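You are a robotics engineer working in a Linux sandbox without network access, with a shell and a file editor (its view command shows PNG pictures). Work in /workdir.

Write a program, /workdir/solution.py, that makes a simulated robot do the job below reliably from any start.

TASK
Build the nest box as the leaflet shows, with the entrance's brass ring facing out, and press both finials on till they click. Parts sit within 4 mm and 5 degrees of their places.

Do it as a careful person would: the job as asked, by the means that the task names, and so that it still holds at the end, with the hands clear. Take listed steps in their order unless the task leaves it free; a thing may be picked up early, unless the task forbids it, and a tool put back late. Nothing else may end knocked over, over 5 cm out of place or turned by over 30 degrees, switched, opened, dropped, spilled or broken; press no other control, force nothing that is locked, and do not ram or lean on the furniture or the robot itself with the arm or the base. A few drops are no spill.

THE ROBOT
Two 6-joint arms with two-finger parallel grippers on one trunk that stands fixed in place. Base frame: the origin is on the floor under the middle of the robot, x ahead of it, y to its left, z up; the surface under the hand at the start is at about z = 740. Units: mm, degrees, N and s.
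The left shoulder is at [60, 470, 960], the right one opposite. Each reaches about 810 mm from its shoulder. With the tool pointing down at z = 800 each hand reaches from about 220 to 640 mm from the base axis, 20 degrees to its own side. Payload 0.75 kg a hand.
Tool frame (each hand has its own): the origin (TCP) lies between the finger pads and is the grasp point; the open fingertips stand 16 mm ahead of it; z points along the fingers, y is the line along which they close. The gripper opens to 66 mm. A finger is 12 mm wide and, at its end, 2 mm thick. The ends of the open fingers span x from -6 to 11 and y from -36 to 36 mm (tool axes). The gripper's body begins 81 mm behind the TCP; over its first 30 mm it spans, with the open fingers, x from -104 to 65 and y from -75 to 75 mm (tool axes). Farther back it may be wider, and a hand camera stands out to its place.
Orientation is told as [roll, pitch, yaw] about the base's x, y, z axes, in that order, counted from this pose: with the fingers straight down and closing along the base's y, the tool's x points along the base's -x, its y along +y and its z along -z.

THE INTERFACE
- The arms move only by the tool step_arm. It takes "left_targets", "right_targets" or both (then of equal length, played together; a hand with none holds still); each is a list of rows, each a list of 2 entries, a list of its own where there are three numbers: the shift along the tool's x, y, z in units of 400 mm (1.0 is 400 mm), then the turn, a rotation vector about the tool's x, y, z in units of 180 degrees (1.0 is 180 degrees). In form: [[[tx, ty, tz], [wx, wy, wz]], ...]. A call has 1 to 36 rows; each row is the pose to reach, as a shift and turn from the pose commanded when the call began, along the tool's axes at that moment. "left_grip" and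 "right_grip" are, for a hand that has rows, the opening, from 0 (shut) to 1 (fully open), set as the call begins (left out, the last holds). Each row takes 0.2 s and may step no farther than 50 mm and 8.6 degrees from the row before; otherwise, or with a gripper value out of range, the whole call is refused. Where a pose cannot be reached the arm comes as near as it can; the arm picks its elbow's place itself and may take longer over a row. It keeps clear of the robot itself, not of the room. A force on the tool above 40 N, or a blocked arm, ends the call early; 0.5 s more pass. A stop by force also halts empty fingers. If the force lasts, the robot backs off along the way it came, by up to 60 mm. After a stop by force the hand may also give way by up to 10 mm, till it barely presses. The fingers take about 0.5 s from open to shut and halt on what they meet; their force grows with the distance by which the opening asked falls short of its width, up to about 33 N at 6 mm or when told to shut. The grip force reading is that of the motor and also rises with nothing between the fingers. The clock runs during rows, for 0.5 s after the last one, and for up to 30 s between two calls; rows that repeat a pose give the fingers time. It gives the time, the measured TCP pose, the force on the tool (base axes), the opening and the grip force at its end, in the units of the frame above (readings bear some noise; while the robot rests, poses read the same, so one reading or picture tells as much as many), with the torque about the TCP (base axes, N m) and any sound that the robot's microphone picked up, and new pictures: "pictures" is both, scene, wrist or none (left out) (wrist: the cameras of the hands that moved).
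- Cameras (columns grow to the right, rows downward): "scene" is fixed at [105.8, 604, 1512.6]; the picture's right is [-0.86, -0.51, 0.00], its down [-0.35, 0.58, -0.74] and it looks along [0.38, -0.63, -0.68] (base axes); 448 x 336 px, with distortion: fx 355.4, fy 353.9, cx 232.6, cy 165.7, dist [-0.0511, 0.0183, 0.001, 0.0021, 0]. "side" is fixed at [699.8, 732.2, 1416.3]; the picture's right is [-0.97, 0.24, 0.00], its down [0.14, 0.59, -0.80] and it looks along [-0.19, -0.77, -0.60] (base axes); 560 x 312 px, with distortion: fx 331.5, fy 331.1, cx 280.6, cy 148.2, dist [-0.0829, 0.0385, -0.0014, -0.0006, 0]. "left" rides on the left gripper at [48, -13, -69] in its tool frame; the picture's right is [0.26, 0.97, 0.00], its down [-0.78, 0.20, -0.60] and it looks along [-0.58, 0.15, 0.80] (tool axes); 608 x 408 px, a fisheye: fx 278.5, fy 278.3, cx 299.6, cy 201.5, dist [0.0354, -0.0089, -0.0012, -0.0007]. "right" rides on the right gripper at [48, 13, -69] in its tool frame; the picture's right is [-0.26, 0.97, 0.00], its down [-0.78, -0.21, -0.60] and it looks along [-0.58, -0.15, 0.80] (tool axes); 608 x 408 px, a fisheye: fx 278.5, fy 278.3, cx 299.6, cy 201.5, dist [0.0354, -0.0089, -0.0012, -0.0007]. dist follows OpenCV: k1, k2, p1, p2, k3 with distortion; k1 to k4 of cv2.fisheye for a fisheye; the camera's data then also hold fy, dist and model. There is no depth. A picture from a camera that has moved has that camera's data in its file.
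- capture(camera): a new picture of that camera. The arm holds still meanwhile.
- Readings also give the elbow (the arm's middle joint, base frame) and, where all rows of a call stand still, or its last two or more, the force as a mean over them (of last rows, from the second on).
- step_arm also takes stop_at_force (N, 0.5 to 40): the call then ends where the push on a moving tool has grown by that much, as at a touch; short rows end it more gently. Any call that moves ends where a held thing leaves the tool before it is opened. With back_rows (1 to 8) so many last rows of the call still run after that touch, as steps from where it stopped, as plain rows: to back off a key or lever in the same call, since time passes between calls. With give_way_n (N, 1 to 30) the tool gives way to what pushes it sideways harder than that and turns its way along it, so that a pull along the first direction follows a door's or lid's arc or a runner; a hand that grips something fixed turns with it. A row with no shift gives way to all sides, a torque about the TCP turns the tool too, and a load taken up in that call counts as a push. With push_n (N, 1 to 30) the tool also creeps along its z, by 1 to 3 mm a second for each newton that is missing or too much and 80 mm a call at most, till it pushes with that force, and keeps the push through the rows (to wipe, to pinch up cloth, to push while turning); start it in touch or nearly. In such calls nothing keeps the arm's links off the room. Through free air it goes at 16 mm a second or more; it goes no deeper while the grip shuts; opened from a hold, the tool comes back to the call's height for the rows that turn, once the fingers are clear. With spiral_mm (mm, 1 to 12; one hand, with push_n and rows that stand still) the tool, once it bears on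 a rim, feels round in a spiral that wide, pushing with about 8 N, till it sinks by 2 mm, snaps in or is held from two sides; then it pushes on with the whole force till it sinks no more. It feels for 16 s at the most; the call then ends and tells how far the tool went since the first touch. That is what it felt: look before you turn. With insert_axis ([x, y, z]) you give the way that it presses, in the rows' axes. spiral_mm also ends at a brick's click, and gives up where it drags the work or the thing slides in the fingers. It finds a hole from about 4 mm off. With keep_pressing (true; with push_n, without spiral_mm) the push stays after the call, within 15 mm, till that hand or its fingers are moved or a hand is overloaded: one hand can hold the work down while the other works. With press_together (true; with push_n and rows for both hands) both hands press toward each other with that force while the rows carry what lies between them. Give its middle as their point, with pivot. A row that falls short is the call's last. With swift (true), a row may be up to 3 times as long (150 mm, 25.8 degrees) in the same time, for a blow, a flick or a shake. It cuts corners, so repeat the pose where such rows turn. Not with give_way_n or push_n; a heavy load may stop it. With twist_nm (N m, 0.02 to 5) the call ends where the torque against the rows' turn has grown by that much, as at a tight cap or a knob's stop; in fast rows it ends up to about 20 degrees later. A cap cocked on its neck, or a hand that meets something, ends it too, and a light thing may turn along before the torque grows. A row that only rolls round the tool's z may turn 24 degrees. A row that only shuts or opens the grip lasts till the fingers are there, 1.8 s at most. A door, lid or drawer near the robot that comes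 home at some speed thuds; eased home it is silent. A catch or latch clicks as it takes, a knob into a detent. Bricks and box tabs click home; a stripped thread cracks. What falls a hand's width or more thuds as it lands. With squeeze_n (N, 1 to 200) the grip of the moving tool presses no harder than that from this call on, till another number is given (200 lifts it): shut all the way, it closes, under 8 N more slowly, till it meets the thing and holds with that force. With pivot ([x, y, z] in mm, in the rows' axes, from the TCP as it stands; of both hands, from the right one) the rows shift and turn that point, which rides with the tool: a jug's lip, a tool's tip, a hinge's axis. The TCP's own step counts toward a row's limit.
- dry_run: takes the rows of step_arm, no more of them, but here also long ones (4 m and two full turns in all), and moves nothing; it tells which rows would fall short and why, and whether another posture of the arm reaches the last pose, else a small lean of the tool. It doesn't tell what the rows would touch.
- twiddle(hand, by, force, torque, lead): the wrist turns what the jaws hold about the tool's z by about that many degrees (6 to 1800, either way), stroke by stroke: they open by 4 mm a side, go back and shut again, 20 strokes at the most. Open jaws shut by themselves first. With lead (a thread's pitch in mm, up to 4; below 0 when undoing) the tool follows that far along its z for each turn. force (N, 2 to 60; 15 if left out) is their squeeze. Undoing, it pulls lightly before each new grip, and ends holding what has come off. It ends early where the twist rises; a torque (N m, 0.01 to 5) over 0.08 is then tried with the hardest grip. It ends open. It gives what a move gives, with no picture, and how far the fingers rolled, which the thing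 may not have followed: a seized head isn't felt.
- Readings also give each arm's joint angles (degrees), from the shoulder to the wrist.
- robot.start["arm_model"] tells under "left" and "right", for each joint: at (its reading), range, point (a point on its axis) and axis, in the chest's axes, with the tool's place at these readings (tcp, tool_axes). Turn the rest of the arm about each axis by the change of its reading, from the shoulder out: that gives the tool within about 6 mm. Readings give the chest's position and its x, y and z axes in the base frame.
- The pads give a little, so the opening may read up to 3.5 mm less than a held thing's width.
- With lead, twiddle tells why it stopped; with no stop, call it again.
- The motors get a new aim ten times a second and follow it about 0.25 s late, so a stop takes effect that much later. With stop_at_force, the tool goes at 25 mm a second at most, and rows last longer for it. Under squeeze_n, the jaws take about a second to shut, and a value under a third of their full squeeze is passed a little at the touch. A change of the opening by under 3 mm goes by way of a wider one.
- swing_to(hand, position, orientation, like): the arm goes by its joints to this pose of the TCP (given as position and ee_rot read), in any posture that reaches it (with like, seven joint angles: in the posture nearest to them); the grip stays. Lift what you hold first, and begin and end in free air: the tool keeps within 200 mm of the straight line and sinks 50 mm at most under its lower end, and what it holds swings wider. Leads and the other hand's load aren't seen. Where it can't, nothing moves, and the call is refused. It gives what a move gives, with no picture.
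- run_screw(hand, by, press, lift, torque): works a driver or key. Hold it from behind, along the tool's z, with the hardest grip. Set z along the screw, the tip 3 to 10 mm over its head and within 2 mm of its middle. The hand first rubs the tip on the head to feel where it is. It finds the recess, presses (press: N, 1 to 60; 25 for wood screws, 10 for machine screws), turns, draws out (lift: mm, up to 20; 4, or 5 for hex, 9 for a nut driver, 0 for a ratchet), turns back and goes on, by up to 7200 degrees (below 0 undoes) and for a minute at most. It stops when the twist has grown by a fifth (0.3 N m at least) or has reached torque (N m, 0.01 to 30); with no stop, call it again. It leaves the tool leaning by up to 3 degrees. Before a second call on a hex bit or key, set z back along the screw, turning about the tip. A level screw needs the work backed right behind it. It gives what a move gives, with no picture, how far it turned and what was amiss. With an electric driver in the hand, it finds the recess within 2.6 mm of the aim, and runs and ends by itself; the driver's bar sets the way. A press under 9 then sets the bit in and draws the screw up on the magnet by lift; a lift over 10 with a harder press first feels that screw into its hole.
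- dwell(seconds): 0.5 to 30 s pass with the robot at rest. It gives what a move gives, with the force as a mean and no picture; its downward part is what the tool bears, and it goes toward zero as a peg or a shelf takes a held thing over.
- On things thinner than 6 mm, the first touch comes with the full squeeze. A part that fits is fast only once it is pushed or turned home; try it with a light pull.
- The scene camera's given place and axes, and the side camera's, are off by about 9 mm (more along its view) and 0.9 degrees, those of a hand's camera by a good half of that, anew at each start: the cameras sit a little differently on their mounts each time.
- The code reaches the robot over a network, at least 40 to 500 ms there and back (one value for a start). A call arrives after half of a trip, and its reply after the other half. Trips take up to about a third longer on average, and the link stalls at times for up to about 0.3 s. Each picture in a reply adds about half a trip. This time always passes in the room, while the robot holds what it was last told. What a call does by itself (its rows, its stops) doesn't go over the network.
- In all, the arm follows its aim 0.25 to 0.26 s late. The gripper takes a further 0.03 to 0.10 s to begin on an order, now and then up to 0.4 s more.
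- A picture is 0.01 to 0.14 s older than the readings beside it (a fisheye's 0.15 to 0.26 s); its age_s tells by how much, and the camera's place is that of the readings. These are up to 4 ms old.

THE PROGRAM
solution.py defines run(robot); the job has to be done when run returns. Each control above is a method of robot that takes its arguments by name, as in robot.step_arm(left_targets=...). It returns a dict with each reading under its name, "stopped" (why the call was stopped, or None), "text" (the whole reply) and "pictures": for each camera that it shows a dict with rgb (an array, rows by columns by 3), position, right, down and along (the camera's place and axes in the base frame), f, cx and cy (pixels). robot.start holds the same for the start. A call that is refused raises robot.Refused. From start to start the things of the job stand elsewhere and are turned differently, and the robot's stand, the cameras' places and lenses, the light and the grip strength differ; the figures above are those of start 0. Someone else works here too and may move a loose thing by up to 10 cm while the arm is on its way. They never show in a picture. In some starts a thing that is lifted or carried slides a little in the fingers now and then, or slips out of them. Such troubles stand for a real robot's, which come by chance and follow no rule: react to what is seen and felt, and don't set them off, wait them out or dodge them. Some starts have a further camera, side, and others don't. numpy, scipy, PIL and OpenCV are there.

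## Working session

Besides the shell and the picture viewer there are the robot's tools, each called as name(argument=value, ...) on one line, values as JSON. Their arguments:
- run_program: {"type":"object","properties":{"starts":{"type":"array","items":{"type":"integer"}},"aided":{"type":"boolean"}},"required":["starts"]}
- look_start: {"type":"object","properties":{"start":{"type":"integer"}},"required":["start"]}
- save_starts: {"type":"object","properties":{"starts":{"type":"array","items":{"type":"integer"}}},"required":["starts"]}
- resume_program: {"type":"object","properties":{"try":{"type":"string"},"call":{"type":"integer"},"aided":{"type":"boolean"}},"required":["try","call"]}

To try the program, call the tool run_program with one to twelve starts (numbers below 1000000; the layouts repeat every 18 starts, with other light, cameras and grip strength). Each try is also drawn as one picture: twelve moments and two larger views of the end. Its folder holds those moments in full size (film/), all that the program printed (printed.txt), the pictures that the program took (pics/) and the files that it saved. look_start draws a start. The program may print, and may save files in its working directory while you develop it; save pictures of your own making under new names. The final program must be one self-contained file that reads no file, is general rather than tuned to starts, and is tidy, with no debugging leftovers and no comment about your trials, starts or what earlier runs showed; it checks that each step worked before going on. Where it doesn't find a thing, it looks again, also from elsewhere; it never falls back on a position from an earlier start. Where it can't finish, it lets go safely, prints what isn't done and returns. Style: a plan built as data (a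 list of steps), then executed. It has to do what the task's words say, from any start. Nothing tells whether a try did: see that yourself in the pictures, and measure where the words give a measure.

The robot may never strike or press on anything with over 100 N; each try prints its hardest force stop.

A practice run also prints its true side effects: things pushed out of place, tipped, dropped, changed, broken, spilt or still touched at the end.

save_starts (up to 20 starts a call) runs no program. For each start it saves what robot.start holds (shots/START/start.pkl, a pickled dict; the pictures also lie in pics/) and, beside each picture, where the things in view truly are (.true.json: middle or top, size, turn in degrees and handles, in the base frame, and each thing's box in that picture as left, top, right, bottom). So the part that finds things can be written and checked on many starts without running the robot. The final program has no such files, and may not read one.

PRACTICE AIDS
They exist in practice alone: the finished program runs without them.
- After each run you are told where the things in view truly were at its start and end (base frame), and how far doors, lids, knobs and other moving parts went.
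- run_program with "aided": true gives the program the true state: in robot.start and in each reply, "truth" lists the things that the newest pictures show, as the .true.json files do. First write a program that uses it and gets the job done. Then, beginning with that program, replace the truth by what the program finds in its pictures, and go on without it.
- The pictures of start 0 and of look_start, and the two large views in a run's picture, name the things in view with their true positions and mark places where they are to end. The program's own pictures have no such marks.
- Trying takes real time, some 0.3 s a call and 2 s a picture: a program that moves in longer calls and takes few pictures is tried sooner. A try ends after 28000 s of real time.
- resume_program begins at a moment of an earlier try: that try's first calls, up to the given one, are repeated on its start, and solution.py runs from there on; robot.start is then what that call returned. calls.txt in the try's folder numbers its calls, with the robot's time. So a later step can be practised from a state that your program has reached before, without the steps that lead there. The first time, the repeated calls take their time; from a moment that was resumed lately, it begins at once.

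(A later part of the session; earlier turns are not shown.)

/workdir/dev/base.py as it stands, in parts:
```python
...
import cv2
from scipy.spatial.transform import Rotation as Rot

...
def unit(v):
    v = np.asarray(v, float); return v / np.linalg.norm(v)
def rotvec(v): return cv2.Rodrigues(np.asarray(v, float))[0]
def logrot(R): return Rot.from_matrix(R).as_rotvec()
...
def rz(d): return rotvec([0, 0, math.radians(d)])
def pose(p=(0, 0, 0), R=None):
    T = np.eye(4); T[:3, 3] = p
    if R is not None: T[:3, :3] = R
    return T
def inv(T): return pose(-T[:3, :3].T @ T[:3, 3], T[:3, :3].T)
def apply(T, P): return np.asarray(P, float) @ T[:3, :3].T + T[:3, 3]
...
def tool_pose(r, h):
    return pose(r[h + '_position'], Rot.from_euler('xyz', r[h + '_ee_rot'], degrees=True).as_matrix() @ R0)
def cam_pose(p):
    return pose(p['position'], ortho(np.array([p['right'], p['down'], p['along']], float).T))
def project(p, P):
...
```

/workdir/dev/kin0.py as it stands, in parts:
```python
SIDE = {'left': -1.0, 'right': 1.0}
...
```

View /workdir/v/m.png

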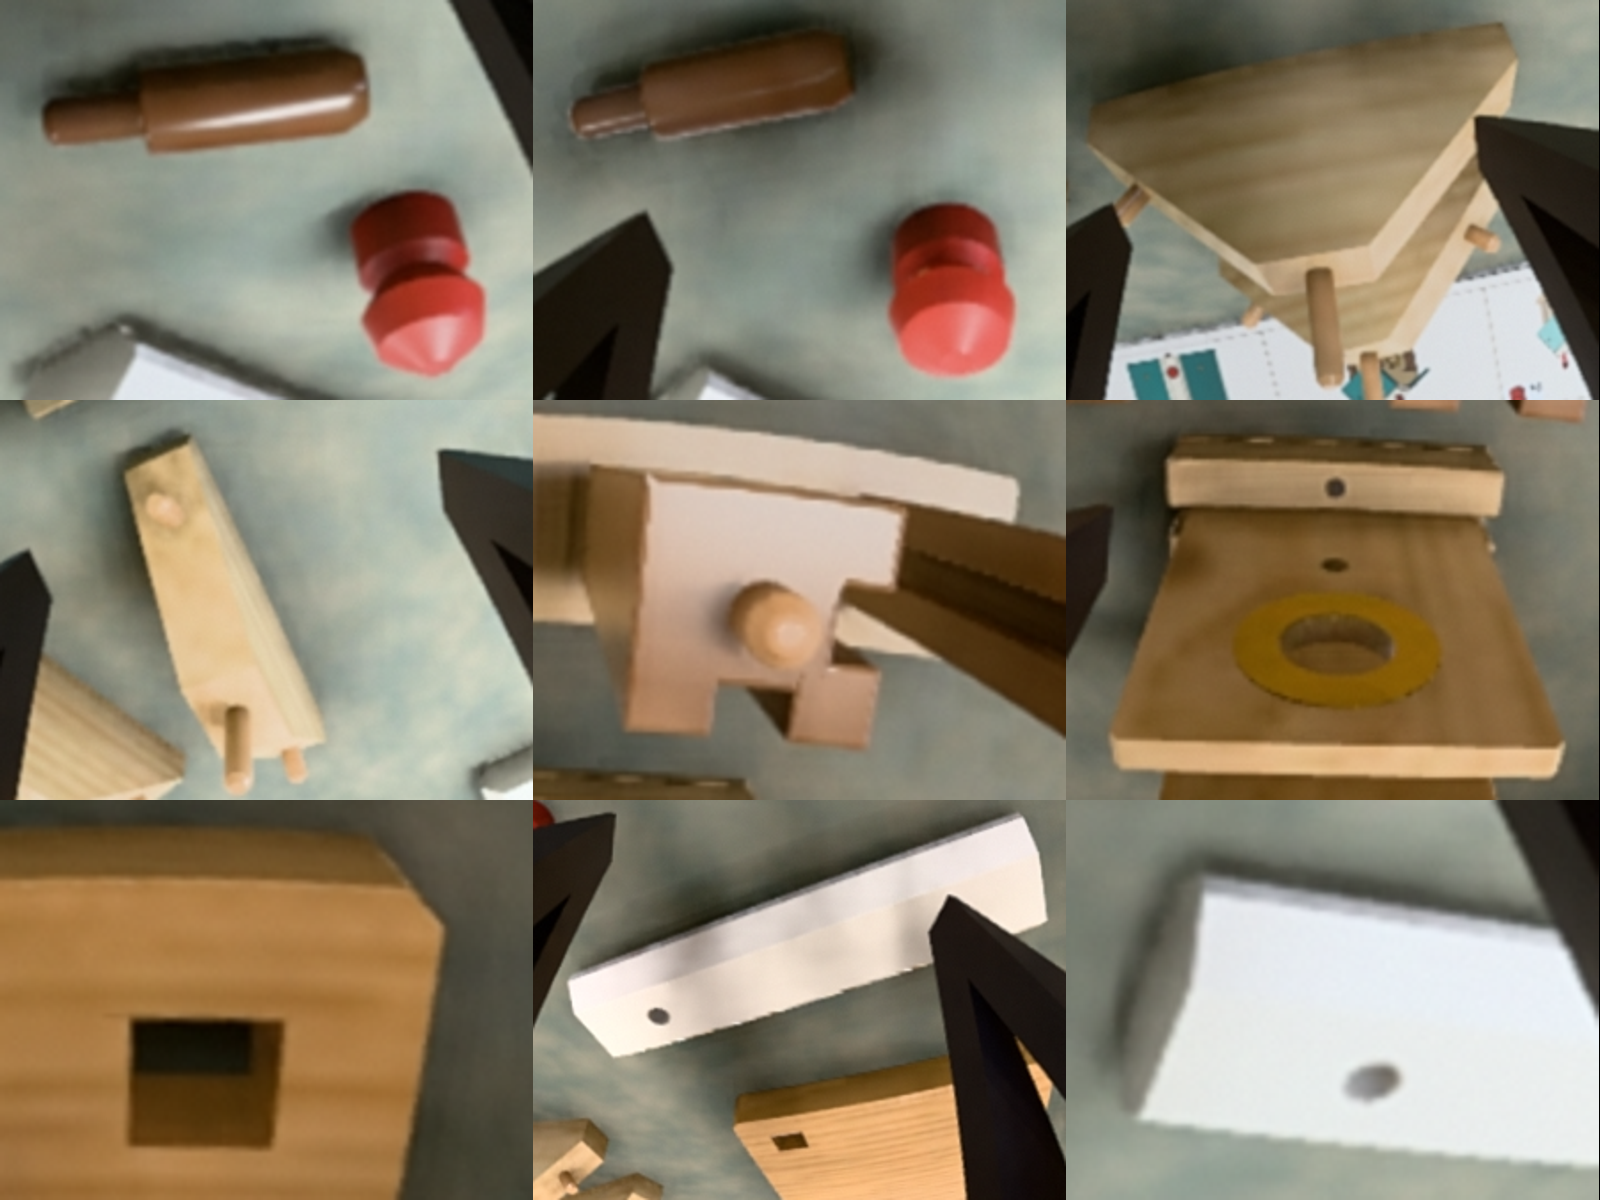

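```bash
cd /workdir/dev; cat > shape.py <<'EOF'
class Shape:
    """A part: convex solids (they hide and collide), sharp edges, and turned profiles."""

    def __init__(self):
        self.hulls, self.lines, self.turned, self.cache = [], [], [], {}

    def solid(self, corners):
        corners = np.asarray(corners, float)
        planes = ConvexHull(corners).equations
        planes = planes[np.unique(planes.round(4), axis=0, return_index=True)[1]]
        self.hulls.append((corners, planes))
        return self

    def path(self, points, closed=True):
        points = np.asarray(points, float)
        ends = zip(points, np.roll(points, -1, 0)) if closed else zip(points[:-1], points[1:])
        self.lines += list(ends)
        return self

    def prism(self, outline, low, high, axes=(0, 1, 2), solid=True, edges=True, upright=None):
        outline = np.asarray(outline, float)
        ends = []
        for level in (low, high):
            ring = np.zeros((len(outline), 3))
            ring[:, axes[0]], ring[:, axes[1]], ring[:, axes[2]] = outline[:, 0], outline[:, 1], level
            ends.append(ring)
        if solid:
            self.solid(np.vstack(ends))
        if edges:
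            self.path(ends[0]).path(ends[1])
            self.lines += [(ends[0][i], ends[1][i]) for i in (upright or range(len(outline)))]
        return self

    def box(self, low, high, **how):
        outline = [(low[0], low[1]), (high[0], low[1]), (high[0], high[1]), (low[0], high[1])]
        return self.prism(outline, low[2], high[2], **how)

    def ring(self, centre, axis, radius, count=12):
        return self.path(circle(centre, axis, radius / math.cos(math.pi / count / 1.2), count))

    def lathe(self, origin, axis, profile, rims=()):
        origin, axis = np.asarray(origin, float), unit(axis)
        for (r0, h0), (r1, h1) in zip(profile[:-1], profile[1:]):
            if abs(h1 - h0) > 0.2:
                self.turned.append((origin + axis * h0, origin + axis * h1, r0, r1))
                self.solid(np.vstack([circle(origin + axis * h, axis, max(r, 0.2), 8) for r, h in ((r0, h0), (r1, h1))]))
        for i in rims:
            self.ring(origin + axis * profile[i][1], axis, profile[i][0])
        return self

    def outline(self, eye, step):
        """Points on the edges as seen from eye, their tangents and the number of each one's edge."""
        if 'lines' not in self.cache:
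            self.cache['lines'] = np.array(self.lines).reshape(-1, 2, 3)
        lines = [self.cache['lines']]
        for a, b, r0, r1 in self.turned:
            axis = unit(b - a)
            slope = (r1 - r0) / np.linalg.norm(b - a)
            up = (eye - a) @ axis
            out = eye - a - up * axis
            cos = (r0 + slope * up) / (np.linalg.norm(out) + 1e-9)
            u = out / (np.linalg.norm(out) + 1e-9)
            for sign in (-1, 1):
                if abs(cos) < 0.98:
                    n = u * cos + sign * np.cross(axis, u) * math.sqrt(1 - cos * cos)
                    lines.append(np.array([[a + r0 * n, b + r1 * n]]))
                else:
                    lines.append(np.array([[a, a]]))
        lines = np.vstack(lines)
        span = lines[:, 1] - lines[:, 0]
        length = np.linalg.norm(span, axis=1)
        near = np.linalg.norm(lines.mean(1) - eye, axis=1)
        count = np.where(length > 0.1, np.maximum(1, np.round(length / (step * near))), 0).astype(int)
        edge = np.repeat(np.arange(len(lines)), count)
        part = (np.arange(len(edge)) - (np.cumsum(count) - count)[edge] + 0.5) / count[edge]
        return lines[edge, 0] + span[edge] * part[:, None], span[edge] / length[edge, None], edge

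    def planes(self):
        if 'planes' not in self.cache:
            corners = np.vstack([c for c, _ in self.hulls])
            first = np.cumsum([0] + [len(p) for _, p in self.hulls])[:-1]
            self.cache['planes'] = np.vstack([p for _, p in self.hulls]), first, corners.min(0), corners.max(0)
        return self.cache['planes']

    def hides(self, eye, points, margin=-0.25):
        """Which of the points lie behind this shape (all in the shape's frame)."""
        planes, first, low, high = self.planes()
        ray = points - eye
        safe = np.where(np.abs(ray) < 1e-9, 1e-9, ray)
        a, b = (low - 1 - max(margin, 0) - eye) / safe, (high + 1 + max(margin, 0) - eye) / safe
        near = np.minimum(a, b).max(1).clip(0) < np.maximum(a, b).min(1).clip(None, 1)
        hidden = np.zeros(len(points), bool)
        if near.any():
            rate = ray[near] @ planes[:, :3].T
            rate[np.abs(rate) < 1e-9] = 1e-9
            t = (margin - planes[:, :3] @ eye - planes[:, 3]) / rate
            enter = np.maximum.reduceat(np.where(rate < 0, t, 0.0), first, axis=1)
            leave = np.minimum.reduceat(np.where(rate > 0, t, 1.0), first, axis=1)
            hidden[near] = (enter.clip(0) < leave.clip(None, 1)).any(1)
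        return hidden

    def gap(self, points):
        """About how far the points are outside this shape (below zero: inside)."""
        planes, first, _, _ = self.planes()
        return np.maximum.reduceat(points @ planes[:, :3].T + planes[:, 3], first, axis=1).min(1)


def circle(centre, axis, radius, count):
    axis = unit(axis)
    u = unit(np.cross(axis, [1, 0, 0] if abs(axis[0]) < 0.9 else [0, 1, 0]))
    turn = np.arange(count)[:, None] * 2 * math.pi / count
    return np.asarray(centre, float) + radius * (np.cos(turn) * u + np.sin(turn) * np.cross(axis, u))
EOF
cat > pshapes.py <<'EOF'
P = dict(pitch=55., mort=8., fch=5., ptop=140., gw=4.7, gd=6.5, dr=4., dh=9., dtip=2., ww=47.5, wh=139., wt=4., wch=2.,
  ringz=92., ringr=27., holer=15., perchz=48., perchr=4.5, gh0=12., gh1=58., gtw=12., gdr=4., gdh=98., gdt=2., pegs=20., pegh=14., pegr=4., pegt=2.,
  rhy=56., rhz=40., rhr=4.5, rtw=12., rsh=14., rbot=0.1, rbw=22.,rhole=4.5, rhx=56.,
  f0=10., f1=11., f2=6., f3=14., f4=12., f5=21., f6=9., f7=28., f8=33., pc1=7., pc2=14., pc3=47., pc4=4., pc5=5.,
  prx=130., pry=24., prz=18., wrx=47., wry=97., wrz=22., rrx=50., rry=47., rrz=22.)
def shapes(P):
    g = type('o', (), P); S = {}
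    c = g.fch; s = Shape().prism([(80-c,80),(80,80-c),(80,c-80),(80-c,-80),(c-80,-80),(-80,c-80),(-80,80-c),(c-80,80)], 0, 18)
    for a in (-1, 1):
        for b in (-1, 1):
            s.path([(a*g.pitch+u*g.mort, b*g.pitch+v*g.mort, 18) for u, v in ((1,1),(1,-1),(-1,-1),(-1,1))])
    S['floor'] = s
    w, d = g.gw, 14-g.gd
    # grooves face +x and +y; origin at the shoulder
    s = Shape().prism([(-14,-14),(14,-14),(14,-w),(d,-w),(d,w),(14,w),(14,14),(w,14),(w,d),(-w,d),(-w,14),(-14,14)], 0, g.ptop, solid=False, upright=[0,1,2,5,6,7,10,11])
    for lo, hi in (((-14,-14),(d,d)), ((-14,-14),(14,-w)), ((-14,-14),(-w,14)), ((w,w),(14,14))):
        s.box((*lo, 0), (*hi, g.ptop), edges=False)
    s.lathe((0,0,g.ptop), (0,0,1), [(g.dr,0),(g.dr,g.dh),(g.dtip,154-g.ptop)], rims=[0])
    S['post'] = s
    for name in ('wall', 'front'):
        c = g.wch
        s = Shape().prism([(c-g.ww,0),(g.ww-c,0),(g.ww,c),(g.ww,g.wh-c),(g.ww-c,g.wh),(c-g.ww,g.wh),(-g.ww,g.wh-c),(-g.ww,c)], -g.wt, g.wt, axes=(0,2,1))
        if name == 'front':
            s.ring((0,-g.wt-.3,g.ringz),(0,1,0),g.ringr,24)
            for y in (-g.wt, g.wt): s.ring((0,y,g.ringz),(0,1,0),g.holer,16).ring((0,y,g.perchz),(0,1,0),g.perchr)
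        S[name] = s
    s = Shape().prism([(-70,0),(70,0),(70,g.gh0),(g.gtw,g.gh1),(-g.gtw,g.gh1),(-70,g.gh0)], -12, 12, axes=(0,2,1))
    s.lathe((0,0,g.gh1),(0,0,1),[(g.gdr,0),(g.gdr,g.gdh-g.gh1),(g.gdt,103-g.gh1)], rims=[0])
    u = unit([g.gtw-70, 0, g.gh1-g.gh0])
    for m in (1, -1):
        s.lathe((np.array([70,0,g.gh0])+u*g.pegs)*[m,1,1], (m*u[2],0,-u[0]), [(g.pegr,0),(g.pegr,g.pegh-4),(g.pegt,g.pegh)], rims=[0])
    S['gable'] = s
    s = Shape().box((-88,-5,0),(88,5,110))
    for x in (-g.rhy, g.rhy):
        for y in (-5, 5): s.ring((x,y,g.rhz),(0,1,0),g.rhr)
    S['roof'] = s
    s = Shape().prism([(-g.rbw,0),(g.rbw,0),(23,g.rbot),(23,g.rsh),(g.rtw,22),(-g.rtw,22),(-23,g.rsh),(-23,g.rbot)], -88, 88, axes=(1,2,0), upright=[2,3,4,5,6,7])
    for x in (-g.rhx, g.rhx): s.ring((x,0,22),(0,0,1),g.rhole)
    S['ridge'] = s
    S['finial'] = Shape().lathe((0,0,0),(0,0,1),[(g.f0,0),(g.f0,g.f1),(g.f2,g.f3),(g.f4,g.f5),(g.f6,g.f7),(0.5,g.f8)], rims=[0,1,3,4])
    S['perch'] = Shape().lathe((0,0,0),(-1,0,0),[(g.pc4-1.2,-g.pc2),(g.pc4,2-g.pc2),(g.pc4,0),(g.pc1,0),(g.pc1,g.pc3-g.pc2),(g.pc5,50-g.pc2)], rims=[0,3,5])
    S['post rack'] = Shape().box((-g.prx,-g.pry,0),(g.prx,g.pry,g.prz))
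    S['wall rack'] = Shape().box((-g.wrx,-g.wry,0),(g.wrx,g.wry,g.wrz))
    S['roof rack'] = Shape().box((-g.rrx,-g.rry,0),(g.rrx,g.rry,g.rrz))
    return S
EOF
sed -i 's/^from scipy.spatial.transform/from scipy.spatial import ConvexHull, cKDTree\nfrom scipy import ndimage\nfrom scipy.spatial.transform/' base.py
cat > off.py <<'EOF'
exec(open('/workdir/dev/base.py').read()+open('/workdir/dev/kin0.py').read()+open('/workdir/dev/shape.py').read()+open('/workdir/dev/pshapes.py').read())
import pickle, json
np.set_printoptions(suppress=True,linewidth=200)
def truth_scene(things):
    out=[]
    posts=[];walls=[];roofs=[]
    for t in things:
        n=t['name'];c=np.array(t['centre'],float);y=t['yaw']
        if 'floor' in n: out.append(['floor',pose(c-[0,0,9],rz(y))])
        elif 'post' in n: out.append(['post',pose(c-[0,0,70],rz(y))]);posts.append(c)
        elif 'wall' in n: out.append(['front' if 'entr' in n else 'wall',pose(c-[0,0,69.5],rz(y))]);walls.append(c)
        elif 'gable' in n: out.append(['gable',pose([c[0],c[1],740],rz(y))])
        elif 'roof' in n: out.append(['roof',pose(c-[0,0,55],rz(y))]);roofs.append(c)
        elif 'ridge' in n: out.append(['ridge',pose([c[0],c[1],740],rz(y))])
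        elif 'finial' in n: out.append(['finial',pose([c[0],c[1],740])])
        elif 'perch' in n: out.append(['perch',pose([c[0],c[1],747],rz(y+90))@pose([11,0,0])])
    if len(posts)==4: out.append(['post rack',pose([*np.mean(posts,0)[:2],740])])
    if len(walls)==4: out.append(['wall rack',pose([*np.mean(walls,0)[:2],740])])
    if len(roofs)==2: out.append(['roof rack',pose([*np.mean(roofs,0)[:2],740],rz(-3))])
    return out
def start_truth(s):
    import glob
    seen={}
    for f in glob.glob(f'/workdir/shots/{s}/pics/*.true.json'):
        for t in json.load(open(f))['things']: seen[(t['name'],tuple(t['centre']))]=t
    return [seen[k] for k in sorted(seen)]
def visible(S,scene,k,C,step=0.012):
    n,T=scene[k]; eye=apply(inv(T),C[:3,3])
    X,t,e=S[n].outline(eye,step); W=apply(T,X); ok=np.ones(len(X),bool)
    for m,U in scene:
        I=inv(U); ok&=~S[m].hides(apply(I,C[:3,3]),apply(I,W))
    return X[ok],t[ok],e[ok],ok
def overlay(pic,C,S,scene,z=3,col=(0,255,0)):
    im=cv2.resize(pic['rgb'],None,fx=z,fy=z,interpolation=cv2.INTER_CUBIC)
    for k,(n,T) in enumerate(scene):
        X,t,e,_=visible(S,scene,k,C,0.008)
        if not len(X): continue
        uv=project(pic,apply(inv(C)@T,X))
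        for u,v in uv: cv2.circle(im,(int((u+.5)*z*4-2),int((v+.5)*z*4-2)),3,col,-1,cv2.LINE_AA,2)
    return im
def save(im,f='/workdir/v/m.png'): cv2.imwrite(f,im[...,::-1])
def grid(ims,cols):
    h=max(i.shape[0] for i in ims);w=max(i.shape[1] for i in ims)
    W=np.zeros((h*((len(ims)+cols-1)//cols),w*cols,3),np.uint8)
    for k,i in enumerate(ims): W[(k//cols)*h:(k//cols)*h+i.shape[0],(k%cols)*w:(k%cols)*w+i.shape[1]]=i
    return W
def shots(run):
    L=pickle.load(open(f'/workdir/runs/{run}/log.pkl','rb')); out=[]
    for n,kw,r in L:
        if 'left_position' in r: last=r
        for c,p in (r.get('pictures') or {}).items():
            if c in SIDE: out.append(dict(h=c,pic=p,r=last,truth=r.get('truth')))
    return out
EOF
cat > a2.py <<'EOF'
from off import *
sh=shots('003_start1'); S=shapes(P); sc=truth_scene(start_truth(1))
print(len(sh),[s['h'][0] for s in sh])
save(grid([overlay(sh[i]['pic'],cam_pose(sh[i]['pic']),S,sc,2) for i in (8,10,22,29)],2)[::1,::1])
EOF
python3 a2.py
```

```text
34 ['r', 'l', 'r', 'r', 'r', 'r', 'r', 'r', 'r', 'r', 'r', 'r', 'r', 'r', 'r', 'r', 'r', 'r', 'r', 'r', 'r', 'r', 'l', 'l', 'l', 'l', 'l', 'l', 'l', 'l', 'l', 'l', 'l', 'l']
```

View /workdir/v/m.png

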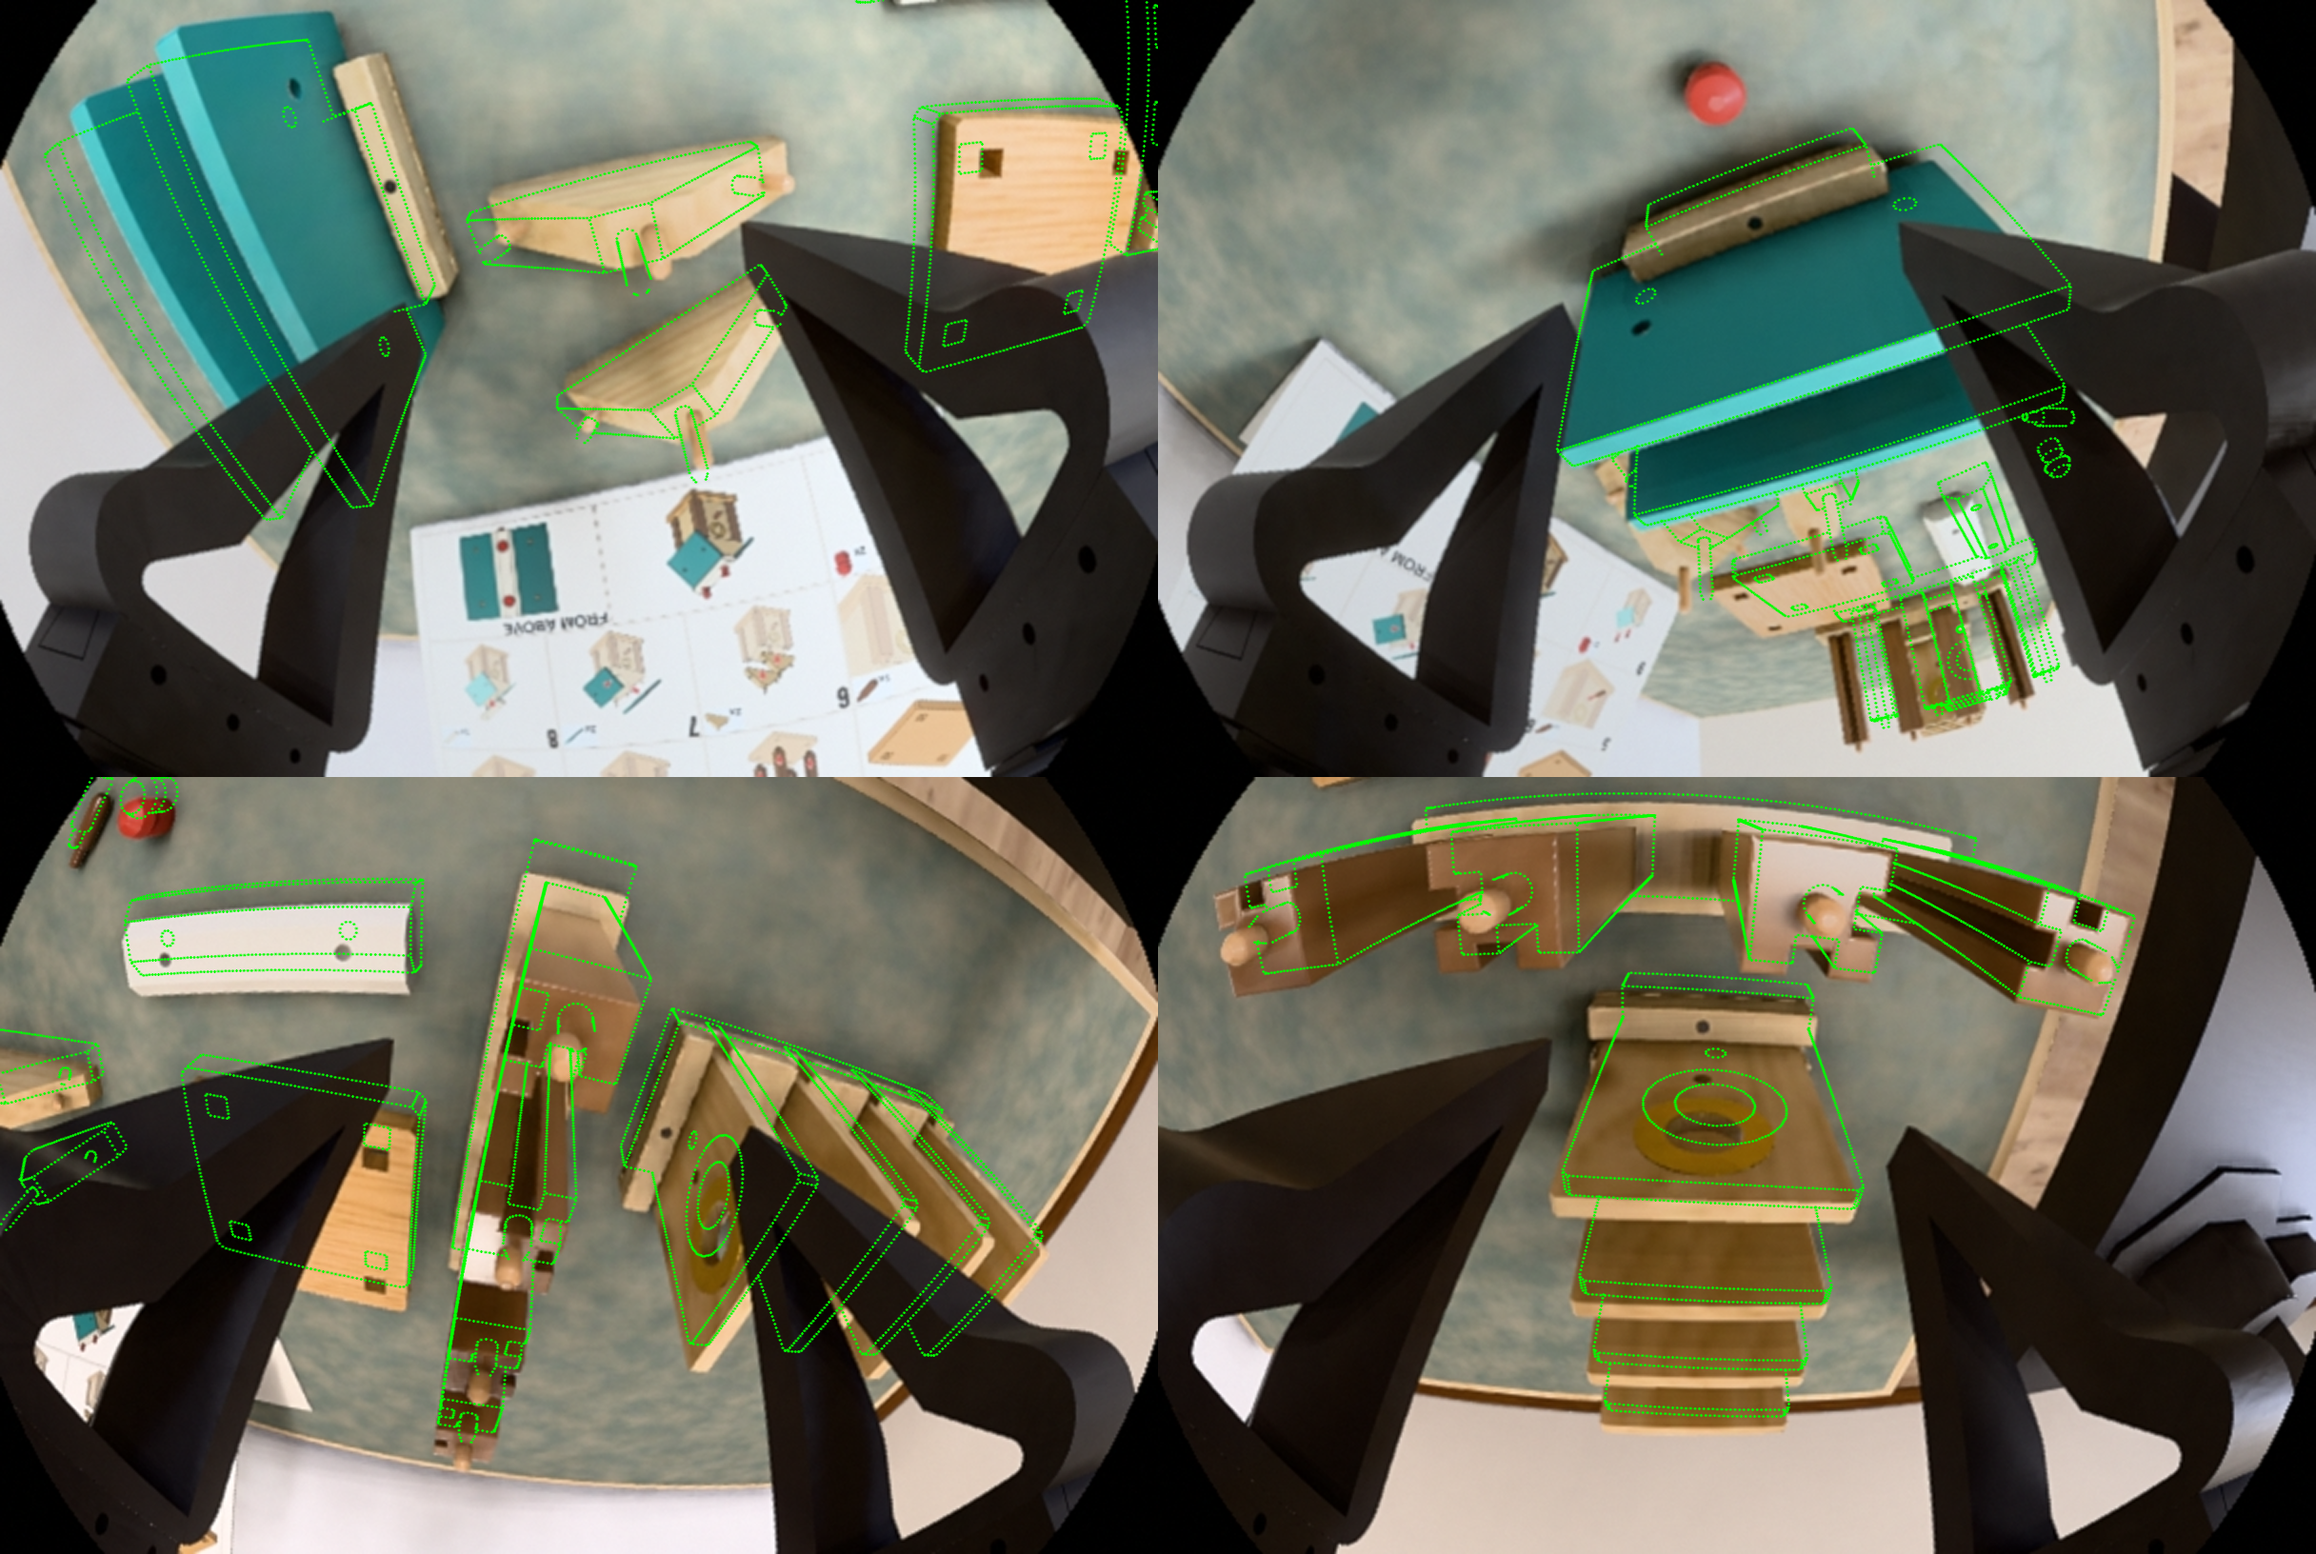

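```bash
cd /workdir/dev; cat > fit0.py <<'EOF'
from off import *
def prep(s):
    img=s['pic']['rgb'].astype(np.float32)
    s['img']=cv2.GaussianBlur(img,(0,0),0.6)
    gx=cv2.Sobel(s['img'],-1,1,0)/8; gy=cv2.Sobel(s['img'],-1,0,1)/8
    a=(gx*gx-gy*gy).sum(2); b=2*(gx*gy).sum(2); m=(gx*gx+gy*gy).sum(2)
    ok=(~s['mask']).astype(np.float32)
    s['ori']=np.dstack([a/(m+100)*ok,b/(m+100)*ok])
def darkmask(sh):
    for h in SIDE:
        g=np.percentile([s['pic']['rgb'].max(2) for s in sh if s['h']==h],70,axis=0)
        m=cv2.dilate(cv2.morphologyEx((g<85).astype(np.uint8),cv2.MORPH_CLOSE,np.ones((9,9))),np.ones((9,9)))>0
        for s in sh:
            if s['h']==h: s['mask']=m; prep(s)
def samples(s,C,S,scene,k,step=0.012):
    X,t,e,ok=visible(S,scene,k,C,step); idx=np.nonzero(ok)[0]
    M=inv(C)@scene[k][1]; Pc=apply(M,X); uv=project(s['pic'],Pc); d=project(s['pic'],Pc+t@M[:3,:3].T*0.5)-uv
    L=np.linalg.norm(d,axis=1); n=np.stack([-d[:,1],d[:,0]],1)/(L[:,None]+1e-9)
    ok=(uv[:,0]>3)&(uv[:,0]<604)&(uv[:,1]>3)&(uv[:,1]<404)&(Pc[:,2]>0)&(L*np.linalg.norm(Pc,axis=1)/278/0.5>0.2)
    ok[ok]=~s['mask'][uv[ok,1].round().astype(int),uv[ok,0].round().astype(int)]
    return dict(X=X[ok],t=t[ok],e=e[ok],uv=uv[ok],n=n[ok],Pc=Pc[ok],idx=idx[ok])
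def coarse(s,C,S,scene,rng=np.random.default_rng(0),sr=3.,sp=6.):
    sm=[samples(s,C,S,scene,k,0.025) for k in range(len(scene))]
    Pc=np.vstack([m['Pc'] for m in sm]); n=np.vstack([m['n'] for m in sm])
    c2=n[:,0]**2-n[:,1]**2; s2=2*n[:,0]*n[:,1]
    best=np.zeros((1,6))
    for blur,sc,N in ((4,1,3000),(3,.4,2000),(2,.2,1500),(1.3,.1,1000),(1,.05,1000)):
        O=cv2.GaussianBlur(s['ori'],(0,0),blur)
        D=best[rng.integers(len(best),size=N)]+rng.normal(size=(N,6))*sc*np.array([sp]*3+[math.radians(sr)]*3); D[:len(best)]=best
        R=Rot.from_rotvec(D[:,3:]).as_matrix(); c=np.array([0,0,85.])
        Q=np.einsum('hij,nj->hni',R,Pc-c)+c+D[:,None,:3]
        uv=project(s['pic'],Q).astype(np.float32)
        v=cv2.remap(O,uv[...,0],uv[...,1],cv2.INTER_LINEAR)
        score=(v[...,0]*c2+v[...,1]*s2).mean(1)
        o=np.argsort(-score); best=D[o[:15]]
    d=best[0]; R=rotvec(d[3:])
    return C@inv(pose(c+d[:3]-R@c,R)),score[o[0]]
def profile(s,m,R):
    r=np.arange(-R-1,R+1.01,0.5); t=np.stack([m['n'][:,1],-m['n'][:,0]],1); acc=0
    for a in (-1.3,0,1.3):
        q=(m['uv'][:,None]+t[:,None]*a+m['n'][:,None]*r[None,:,None]).astype(np.float32)
        acc=acc+cv2.remap(s['img'],q[...,0],q[...,1],cv2.INTER_LINEAR,borderMode=cv2.BORDER_REPLICATE)/3
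    g=np.linalg.norm(acc[:,2:]-acc[:,:-2],axis=2); r=r[1:-1]
    a,b,c=g[:,:-2],g[:,1:-1],g[:,2:]
    pk=(b>a)&(b>=c)&(b>4); off=r[1:-1]+0.25*(a-c)/np.minimum(a-2*b+c,-1e-6)
    st=np.where(pk,b,0); o=np.argsort(-st,1)[:,:3]
    return np.take_along_axis(off,o,1),np.take_along_axis(st,o,1)
def measure(s,C,S,scene,R):
    sm=[samples(s,C,S,scene,k) for k in range(len(scene))]
    uv=np.vstack([m['uv'] for m in sm]); n=np.vstack([m['n'] for m in sm]); e=np.concatenate([m['e']+1000*k for k,m in enumerate(sm)])
    pr=cKDTree(uv).query_pairs(4.0,output_type='ndarray'); i,j=pr.T
    d=uv[j]-uv[i]; dn=np.abs((d*n[i]).sum(1))
    bad=(e[i]!=e[j])&(np.abs((n[i]*n[j]).sum(1))>0.85)&(dn<3.0)&(np.sqrt(np.maximum((d*d).sum(1)-dn*dn,0))<2.0)&(dn>0.7)
    w=np.ones(len(uv)); w[i[bad]]=0.05; w[j[bad]]=0.05; o=0
    for m in sm:
        N=len(m['uv']); m['w']=w[o:o+N]; o+=N
        if N: m['off'],m['st']=profile(s,m,R)
    return sm
def grad(s,m):
    g=np.stack([((project(s['pic'],m['Pc']+d)-project(s['pic'],m['Pc']-d))*m['n']).sum(1)/0.2 for d in np.eye(3)*0.1],1)
    return g
def assign(m,pred,sig):
    r=m['off']-pred[:,None]; w=m['st']**2/(m['st']**2+100)/(1+(r/sig)**2)**2
    k=w.argmax(1); a=np.arange(len(k))
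    return m['off'][a,k],w[a,k]*m['w']
def camfit(s,C,S,scene,sched=((8,3),(5,2),(3,1),(3,.7))):
    for R,sig in sched:
        sm=[m for m in measure(s,C,S,scene,R) if len(m['uv'])]
        m={k:np.concatenate([x[k] for x in sm]) for k in sm[0]}
        g=grad(s,m); J=np.hstack([g,np.cross(m['Pc'],g)]); d=np.zeros(6)
        for it in range(6):
            y,w=assign(m,J@d,sig); H=(J*w[:,None]).T@J; d=np.linalg.solve(H+np.diag([.01]*3+[100]*3),(J*w[:,None]).T@y)
        C=C@inv(pose(d[:3],rotvec(d[3:])))
    r=y-J@d
    return C,(np.abs(r)<1).mean(),len(r),H
if __name__=='__main__':
    sh=shots('003_start1'); S=shapes(P); sc=truth_scene(start_truth(1)); darkmask(sh)
    for i,s in enumerate(sh):
        C0=cam_pose(s['pic']); t0=time.time(); C,score=coarse(s,C0,S,sc); t1=time.time(); C,q,n,H=camfit(s,C,S,sc); s['C']=C
        T0=tool_pose(s['r'],s['h']); T=C@inv(C0)@T0
        print(i,s['h'],round(score,2),round(q,2),n,(T[:3,3]-T0[:3,3]).round(1),np.degrees(logrot(C[:3,:3]@C0[:3,:3].T)).round(2),round(t1-t0,2),round(time.time()-t1,2))
    pickle.dump([s['C'] for s in sh],open('cams3.pkl','wb'))
EOF
python3 fit0.py
```

```text
0 right 0.35 0.57 1329 [ 4.9 -5.4  3.6] [-2.47 -1.19  1.93] 3.92 0.53
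1 left 0.45 0.74 2371 [-3.9  2.  -5.8] [-0.64  2.1  -0.94] 5.96 0.86
2 right 0.45 0.65 1109 [ 4.7 -1.3  7.8] [-2.79 -1.18  2.66] 3.01 0.53
3 right 0.46 0.63 1340 [ 1.8 -1.   5.7] [-2.92 -1.32  3.46] 2.37 0.66
4 right 0.45 0.65 1482 [2.3 0.2 3.5] [-2.61 -1.8   3.07] 3.82 0.56
5 right 0.43 0.69 1210 [ 6.5 -1.8  4.7] [-2.78 -1.23  2.95] 2.55 0.54
6 right 0.3 0.45 1158 [ 6.2 -3.7  0.8] [-1.83  0.71  2.4 ] 2.23 0.51
7 right 0.26 0.38 898 [ 3.1 -3.8 -5.4] [ 0.8  -1.91  2.13] 2.03 0.49
8 right 0.33 0.47 1027 [ 2.  -2.4  4.5] [-3.08 -0.91  2.06] 2.66 0.73
9 right 0.39 0.52 1875 [-2.3  0.   8.6] [-3.32 -0.89  2.14] 3.8 0.54
10 right 0.44 0.61 1577 [ 4.9 -0.3  4.4] [-2.41  0.89  3.66] 3.19 0.5
11 right 0.51 0.68 1276 [-1.4 -4.   6.2] [-2.18  1.37  3.85] 2.6 0.76
12 right 0.39 0.66 470 [ 1.2 -3.3  6.3] [-2.98  1.09  0.19] 1.27 0.42
13 right 0.42 0.6 946 [-19.5  -3.1   4.4] [-2.98 -1.76 -0.64] 2.29 0.45
14 right 0.37 0.47 398 [-2.6 -9.7 -7.5] [-0.9  -1.29  2.66] 0.67 0.45
15 right 0.33 0.64 1231 [-4.5  2.5  1. ] [-4.09 -0.27  1.72] 2.6 0.48
16 right 0.43 0.69 178 [ 0.1  1.7 -3.9] [-3.09 -0.12  1.16] 0.41 0.39
17 right 0.61 0.66 147 [19.5 -3.4  8.6] [-1.36  4.17  0.1 ] 0.32 0.39
18 right 0.45 0.67 324 [  1.   -3.8 -11.4] [-1.17  0.29  0.82] 0.77 0.61
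19 right 0.43 0.66 130 [ 0.2  1.1 -7.2] [-2.32 -0.17  0.29] 0.55 0.48
20 right 0.33 0.63 1219 [-6.1  2.3  0.9] [-4.03 -0.45  1.58] 3.17 0.47
21 right 0.34 0.49 1126 [-9.9 -0.   0.9] [-2.91 -0.99 -0.19] 2.29 0.5
22 left 0.43 0.69 2052 [-3.7  2.1 -6. ] [-0.66  1.88 -0.38] 4.52 0.55
23 left 0.51 0.73 1459 [-2.   3.9 -5.3] [-0.65  1.98 -0.62] 2.62 0.63
24 left 0.47 0.74 2518 [-0.2  3.7 -6.4] [-1.33  1.75 -0.57] 5.1 0.6
25 left 0.52 0.71 1095 [-1.6  3.2 -7.5] [ 0.07  1.22 -0.41] 1.91 0.53
26 left 0.49 0.67 1188 [ 1.5  6.6 -7.1] [0.39 2.03 0.23] 2.1 0.66
27 left 0.48 0.7 1369 [ 0.2  6.2 -8.8] [-0.27  2.13 -0.56] 2.74 0.52
28 left 0.47 0.76 1988 [-0.3 -0.3 -4.7] [-1.18  2.17 -0.71] 3.64 0.54
29 left 0.56 0.75 2256 [-0.5 -0.5 -5.4] [-1.31  2.24 -0.35] 4.55 0.63
30 left 0.48 0.81 1714 [-3.  -0.6 -5.7] [-1.72  1.36 -0.43] 3.08 0.58
31 left 0.46 0.7 2088 [-2.9  4.3 -7.5] [ 0.29  1.76 -0.61] 4.43 0.56
32 left 0.38 0.62 1623 [-0.3  7.1 -4.5] [ 0.37  2.19 -0.05] 2.8 0.59
33 left 0.42 0.67 2065 [-2.8  4.3 -7.3] [ 0.36  1.99 -0.84] 4.3 0.59
```

```bash
cd /workdir/dev; python3 - <<'EOF'
s=open('shape.py').read()
s=s.replace('''    def outline(self, eye, step):
        """Points on the edges as seen from eye, their tangents and the number of each one's edge."""
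''','''    def edges(self, eye):
        """The sharp edges, and the rims of the turned pieces as seen from eye."""
''').replace('''        lines = np.vstack(lines)
        span''','''        return np.vstack(lines)

    def outline(self, eye, step):
        """Points on the edges as seen from eye, their tangents and the number of each one's edge."""
        lines = self.edges(eye)
        span''')
open('shape.py','w').write(s)
EOF
cat > bundle.py <<'EOF'
from fit0 import *
def bundle(sh,scenes,P,free,sched,use=None,shapes=shapes,posesig=(1.5,1.5,.05,.001,.001,.02)):
    # scenes: list of scenes, s['sc'] index
    names=list(free); base=[[T.copy() for n,T in sc] for sc in scenes]; P0=dict(P)
    oo=np.cumsum([0]+[len(sc) for sc in scenes]); no=oo[-1]
    use=use if use is not None else range(len(sh)); NV=len(names)+6*no+6*len(sh)
    for R,sig in sched:
        S=shapes(P); dS=[shapes({**P,k:P[k]+0.05}) for k in names]
        dep={n:[a for a,D in enumerate(dS) if np.abs(D[n].edges(np.array([300,200,500.]))-S[n].edges(np.array([300,200,500.]))).max()>1e-6] for n in S}
        G=[]
        for i in use:
            s=sh[i]; C=s['C']; sc=scenes[s.get('sc',0)]
            for k,m in enumerate(measure(s,C,S,sc,R)):
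                if len(m['uv'])<3: continue
                n,T=sc[k]; g=grad(s,m); go=g@(inv(C)@T)[:3,:3]; eye=apply(inv(T),C[:3,3])
                L=S[n].edges(eye)[m['e']]; f=np.linalg.norm(m['X']-L[:,0],axis=1)/np.linalg.norm(L[:,1]-L[:,0],axis=1)
                cols=[]
                for a in dep[n]:
                    D=dS[a][n].edges(eye)[m['e']]-L; cols.append(((D[:,0]*(1-f[:,None])+D[:,1]*f[:,None])*go).sum(1).clip(-1,1)/0.05)
                J=np.column_stack(cols+[go,np.cross(m['X'],go),g,np.cross(m['Pc'],g)])
                o=len(names)+6*(oo[s.get('sc',0)]+k); c=len(names)+6*no+6*i
                G.append((m,J,np.array(dep[n]+list(range(o,o+6))+list(range(c,c+6))),i,n))
        d=np.zeros(NV)
        for it in range(5):
            H=np.zeros((NV,NV)); b=np.zeros(NV)
            for m,J,ix,i,n in G:
                y,w=assign(m,J@d[ix],sig); H[np.ix_(ix,ix)]+=(J*w[:,None]).T@J; b[ix]+=(J*w[:,None]).T@y; m['r']=y-J@d[ix]
            pr=np.full(NV,1e-3); pr[:len(names)]=0.3; pr[len(names)+6*no:]=np.tile([.02]*3+[100]*3,len(sh))
            for j,sc in enumerate(scenes):
                for k,(n,T) in enumerate(sc):
                    o=len(names)+6*(oo[j]+k); D=inv(T)@base[j][k]; ps=np.array(posesig)
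                    if n in('post','wall','front','roof'): ps[3:5]=.01
                    if 'rack' in n: ps[:2]=3
                    pr[o:o+6]=1/ps**2; b[o:o+6]+=pr[o:o+6]*np.r_[D[:3,3],logrot(D[:3,:3])]
            d=np.linalg.solve(H+np.diag(pr),b)
        for a,k in enumerate(names): P[k]+=d[a]
        for j,sc in enumerate(scenes):
            for k,x in enumerate(sc):
                v=d[len(names)+6*(oo[j]+k):][:6]; x[1]=x[1]@pose(v[:3],rotvec(v[3:]))
        for i in use:
            v=d[len(names)+6*no+6*i:][:6]; sh[i]['C']=sh[i]['C']@inv(pose(v[:3],rotvec(v[3:])))
        print(R,sig,{n:round(float(np.mean(np.concatenate([np.abs(g[0]['r'])<.6 for g in G if g[4]==n]))),2) for n in S if any(g[4]==n for g in G)},flush=True)
    sd=np.sqrt(np.diag(np.linalg.inv(H+np.diag(pr))))
    print(' '.join('%s=%.2f(%.1f)'%(k,P[k],sd[a]) for a,k in enumerate(names)))
    return P
if __name__=='__main__':
    sh=shots('003_start1'); sc=truth_scene(start_truth(1)); darkmask(sh)
    for s,C in zip(sh,pickle.load(open('cams3.pkl','rb'))): s['C']=C
    use=[i for i in range(len(sh)) if i not in (14,16,17,18,19)]
    P=bundle(sh,[sc],P,list(P),[(10,4),(8,3),(8,2),(5,1.5),(4,1),(3,.7),(3,.7)],use)
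    pickle.dump((P,sc,[s['C'] for s in sh]),open('b3.pkl','wb'))
    S=shapes(P)
    save(grid([overlay(sh[i]['pic'],sh[i]['C'],S,sc,2)[:650,150:1050] for i in (8,7,3,29)],2))
EOF
time python3 bundle.py
```

```text
10 4 {'floor': 0.85, 'post': 0.74, 'wall': 0.75, 'front': 0.65, 'gable': 0.41, 'roof': 0.65, 'ridge': 0.56, 'finial': 0.71, 'perch': 0.63, 'post rack': 0.8, 'wall rack': 0.42, 'roof rack': 0.41}
8 3 {'floor': 0.89, 'post': 0.79, 'wall': 0.82, 'front': 0.67, 'gable': 0.7, 'roof': 0.73, 'ridge': 0.64, 'finial': 0.76, 'perch': 0.7, 'post rack': 0.86, 'wall rack': 0.45, 'roof rack': 0.55}
8 2 {'floor': 0.9, 'post': 0.8, 'wall': 0.82, 'front': 0.69, 'gable': 0.76, 'roof': 0.78, 'ridge': 0.65, 'finial': 0.77, 'perch': 0.7, 'post rack': 0.86, 'wall rack': 0.58, 'roof rack': 0.62}
5 1.5 {'floor': 0.91, 'post': 0.8, 'wall': 0.84, 'front': 0.71, 'gable': 0.78, 'roof': 0.8, 'ridge': 0.66, 'finial': 0.79, 'perch': 0.72, 'post rack': 0.87, 'wall rack': 0.61, 'roof rack': 0.61}
4 1 {'floor': 0.91, 'post': 0.8, 'wall': 0.84, 'front': 0.71, 'gable': 0.79, 'roof': 0.8, 'ridge': 0.66, 'finial': 0.78, 'perch': 0.72, 'post rack': 0.87, 'wall rack': 0.76, 'roof rack': 0.61}
3 0.7 {'floor': 0.91, 'post': 0.8, 'wall': 0.84, 'front': 0.73, 'gable': 0.79, 'roof': 0.79, 'ridge': 0.65, 'finial': 0.77, 'perch': 0.71, 'post rack': 0.87, 'wall rack': 0.76, 'roof rack': 0.61}
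3 0.7 {'floor': 0.91, 'post': 0.8, 'wall': 0.84, 'front': 0.73, 'gable': 0.8, 'roof': 0.79, 'ridge': 0.65, 'finial': 0.77, 'perch': 0.72, 'post rack': 0.86, 'wall rack': 0.76, 'roof rack': 0.62}
pitch=55.96(0.0) mort=7.96(0.0) fch=3.99(0.1) ptop=142.12(0.1) gw=4.25(0.0) gd=6.02(0.1) dr=3.91(0.0) dh=9.48(0.4) dtip=2.16(0.3) ww=47.39(0.1) wh=139.39(0.2) wt=4.10(0.0) wch=1.56(0.2) ringz=89.84(0.3) ringr=25.13(0.2) holer=14.03(0.3) perchz=56.68(1.8) perchr=0.05(1.8) gh0=15.87(0.1) gh1=71.07(0.1) gtw=15.08(0.1) gdr=3.84(0.1) gdh=100.15(1.7) gdt=2.99(0.5) pegs=22.80(0.1) pegh=16.75(0.5) pegr=3.80(0.1) pegt=-1.77(1.7) rhy=56.04(0.4) rhz=49.62(0.3) rhr=1.55(0.2) rtw=14.09(0.1) rsh=12.77(0.1) rbot=2.49(0.1) rbw=22.84(1.2) rhole=3.87(0.1) rhx=55.93(0.1) f0=10.60(0.1) f1=11.54(0.2) f2=6.06(1.1) f3=12.70(1.5) f4=11.69(0.1) f5=20.74(0.2) f6=9.87(0.1) f7=27.91(0.1) f8=33.00(1.8) pc1=6.57(0.1) pc2=16.33(0.2) pc3=46.23(0.5) pc4=3.62(0.1) pc5=4.50(0.2) prx=125.18(0.1) pry=25.24(0.0) prz=19.74(0.1) wrx=55.01(0.1) wry=96.23(0.3) wrz=28.04(0.2) rrx=55.99(0.2) rry=46.93(0.1) rrz=28.43(0.1)
real	0m56.748s
user	0m55.584s
sys	0m0.750s
```

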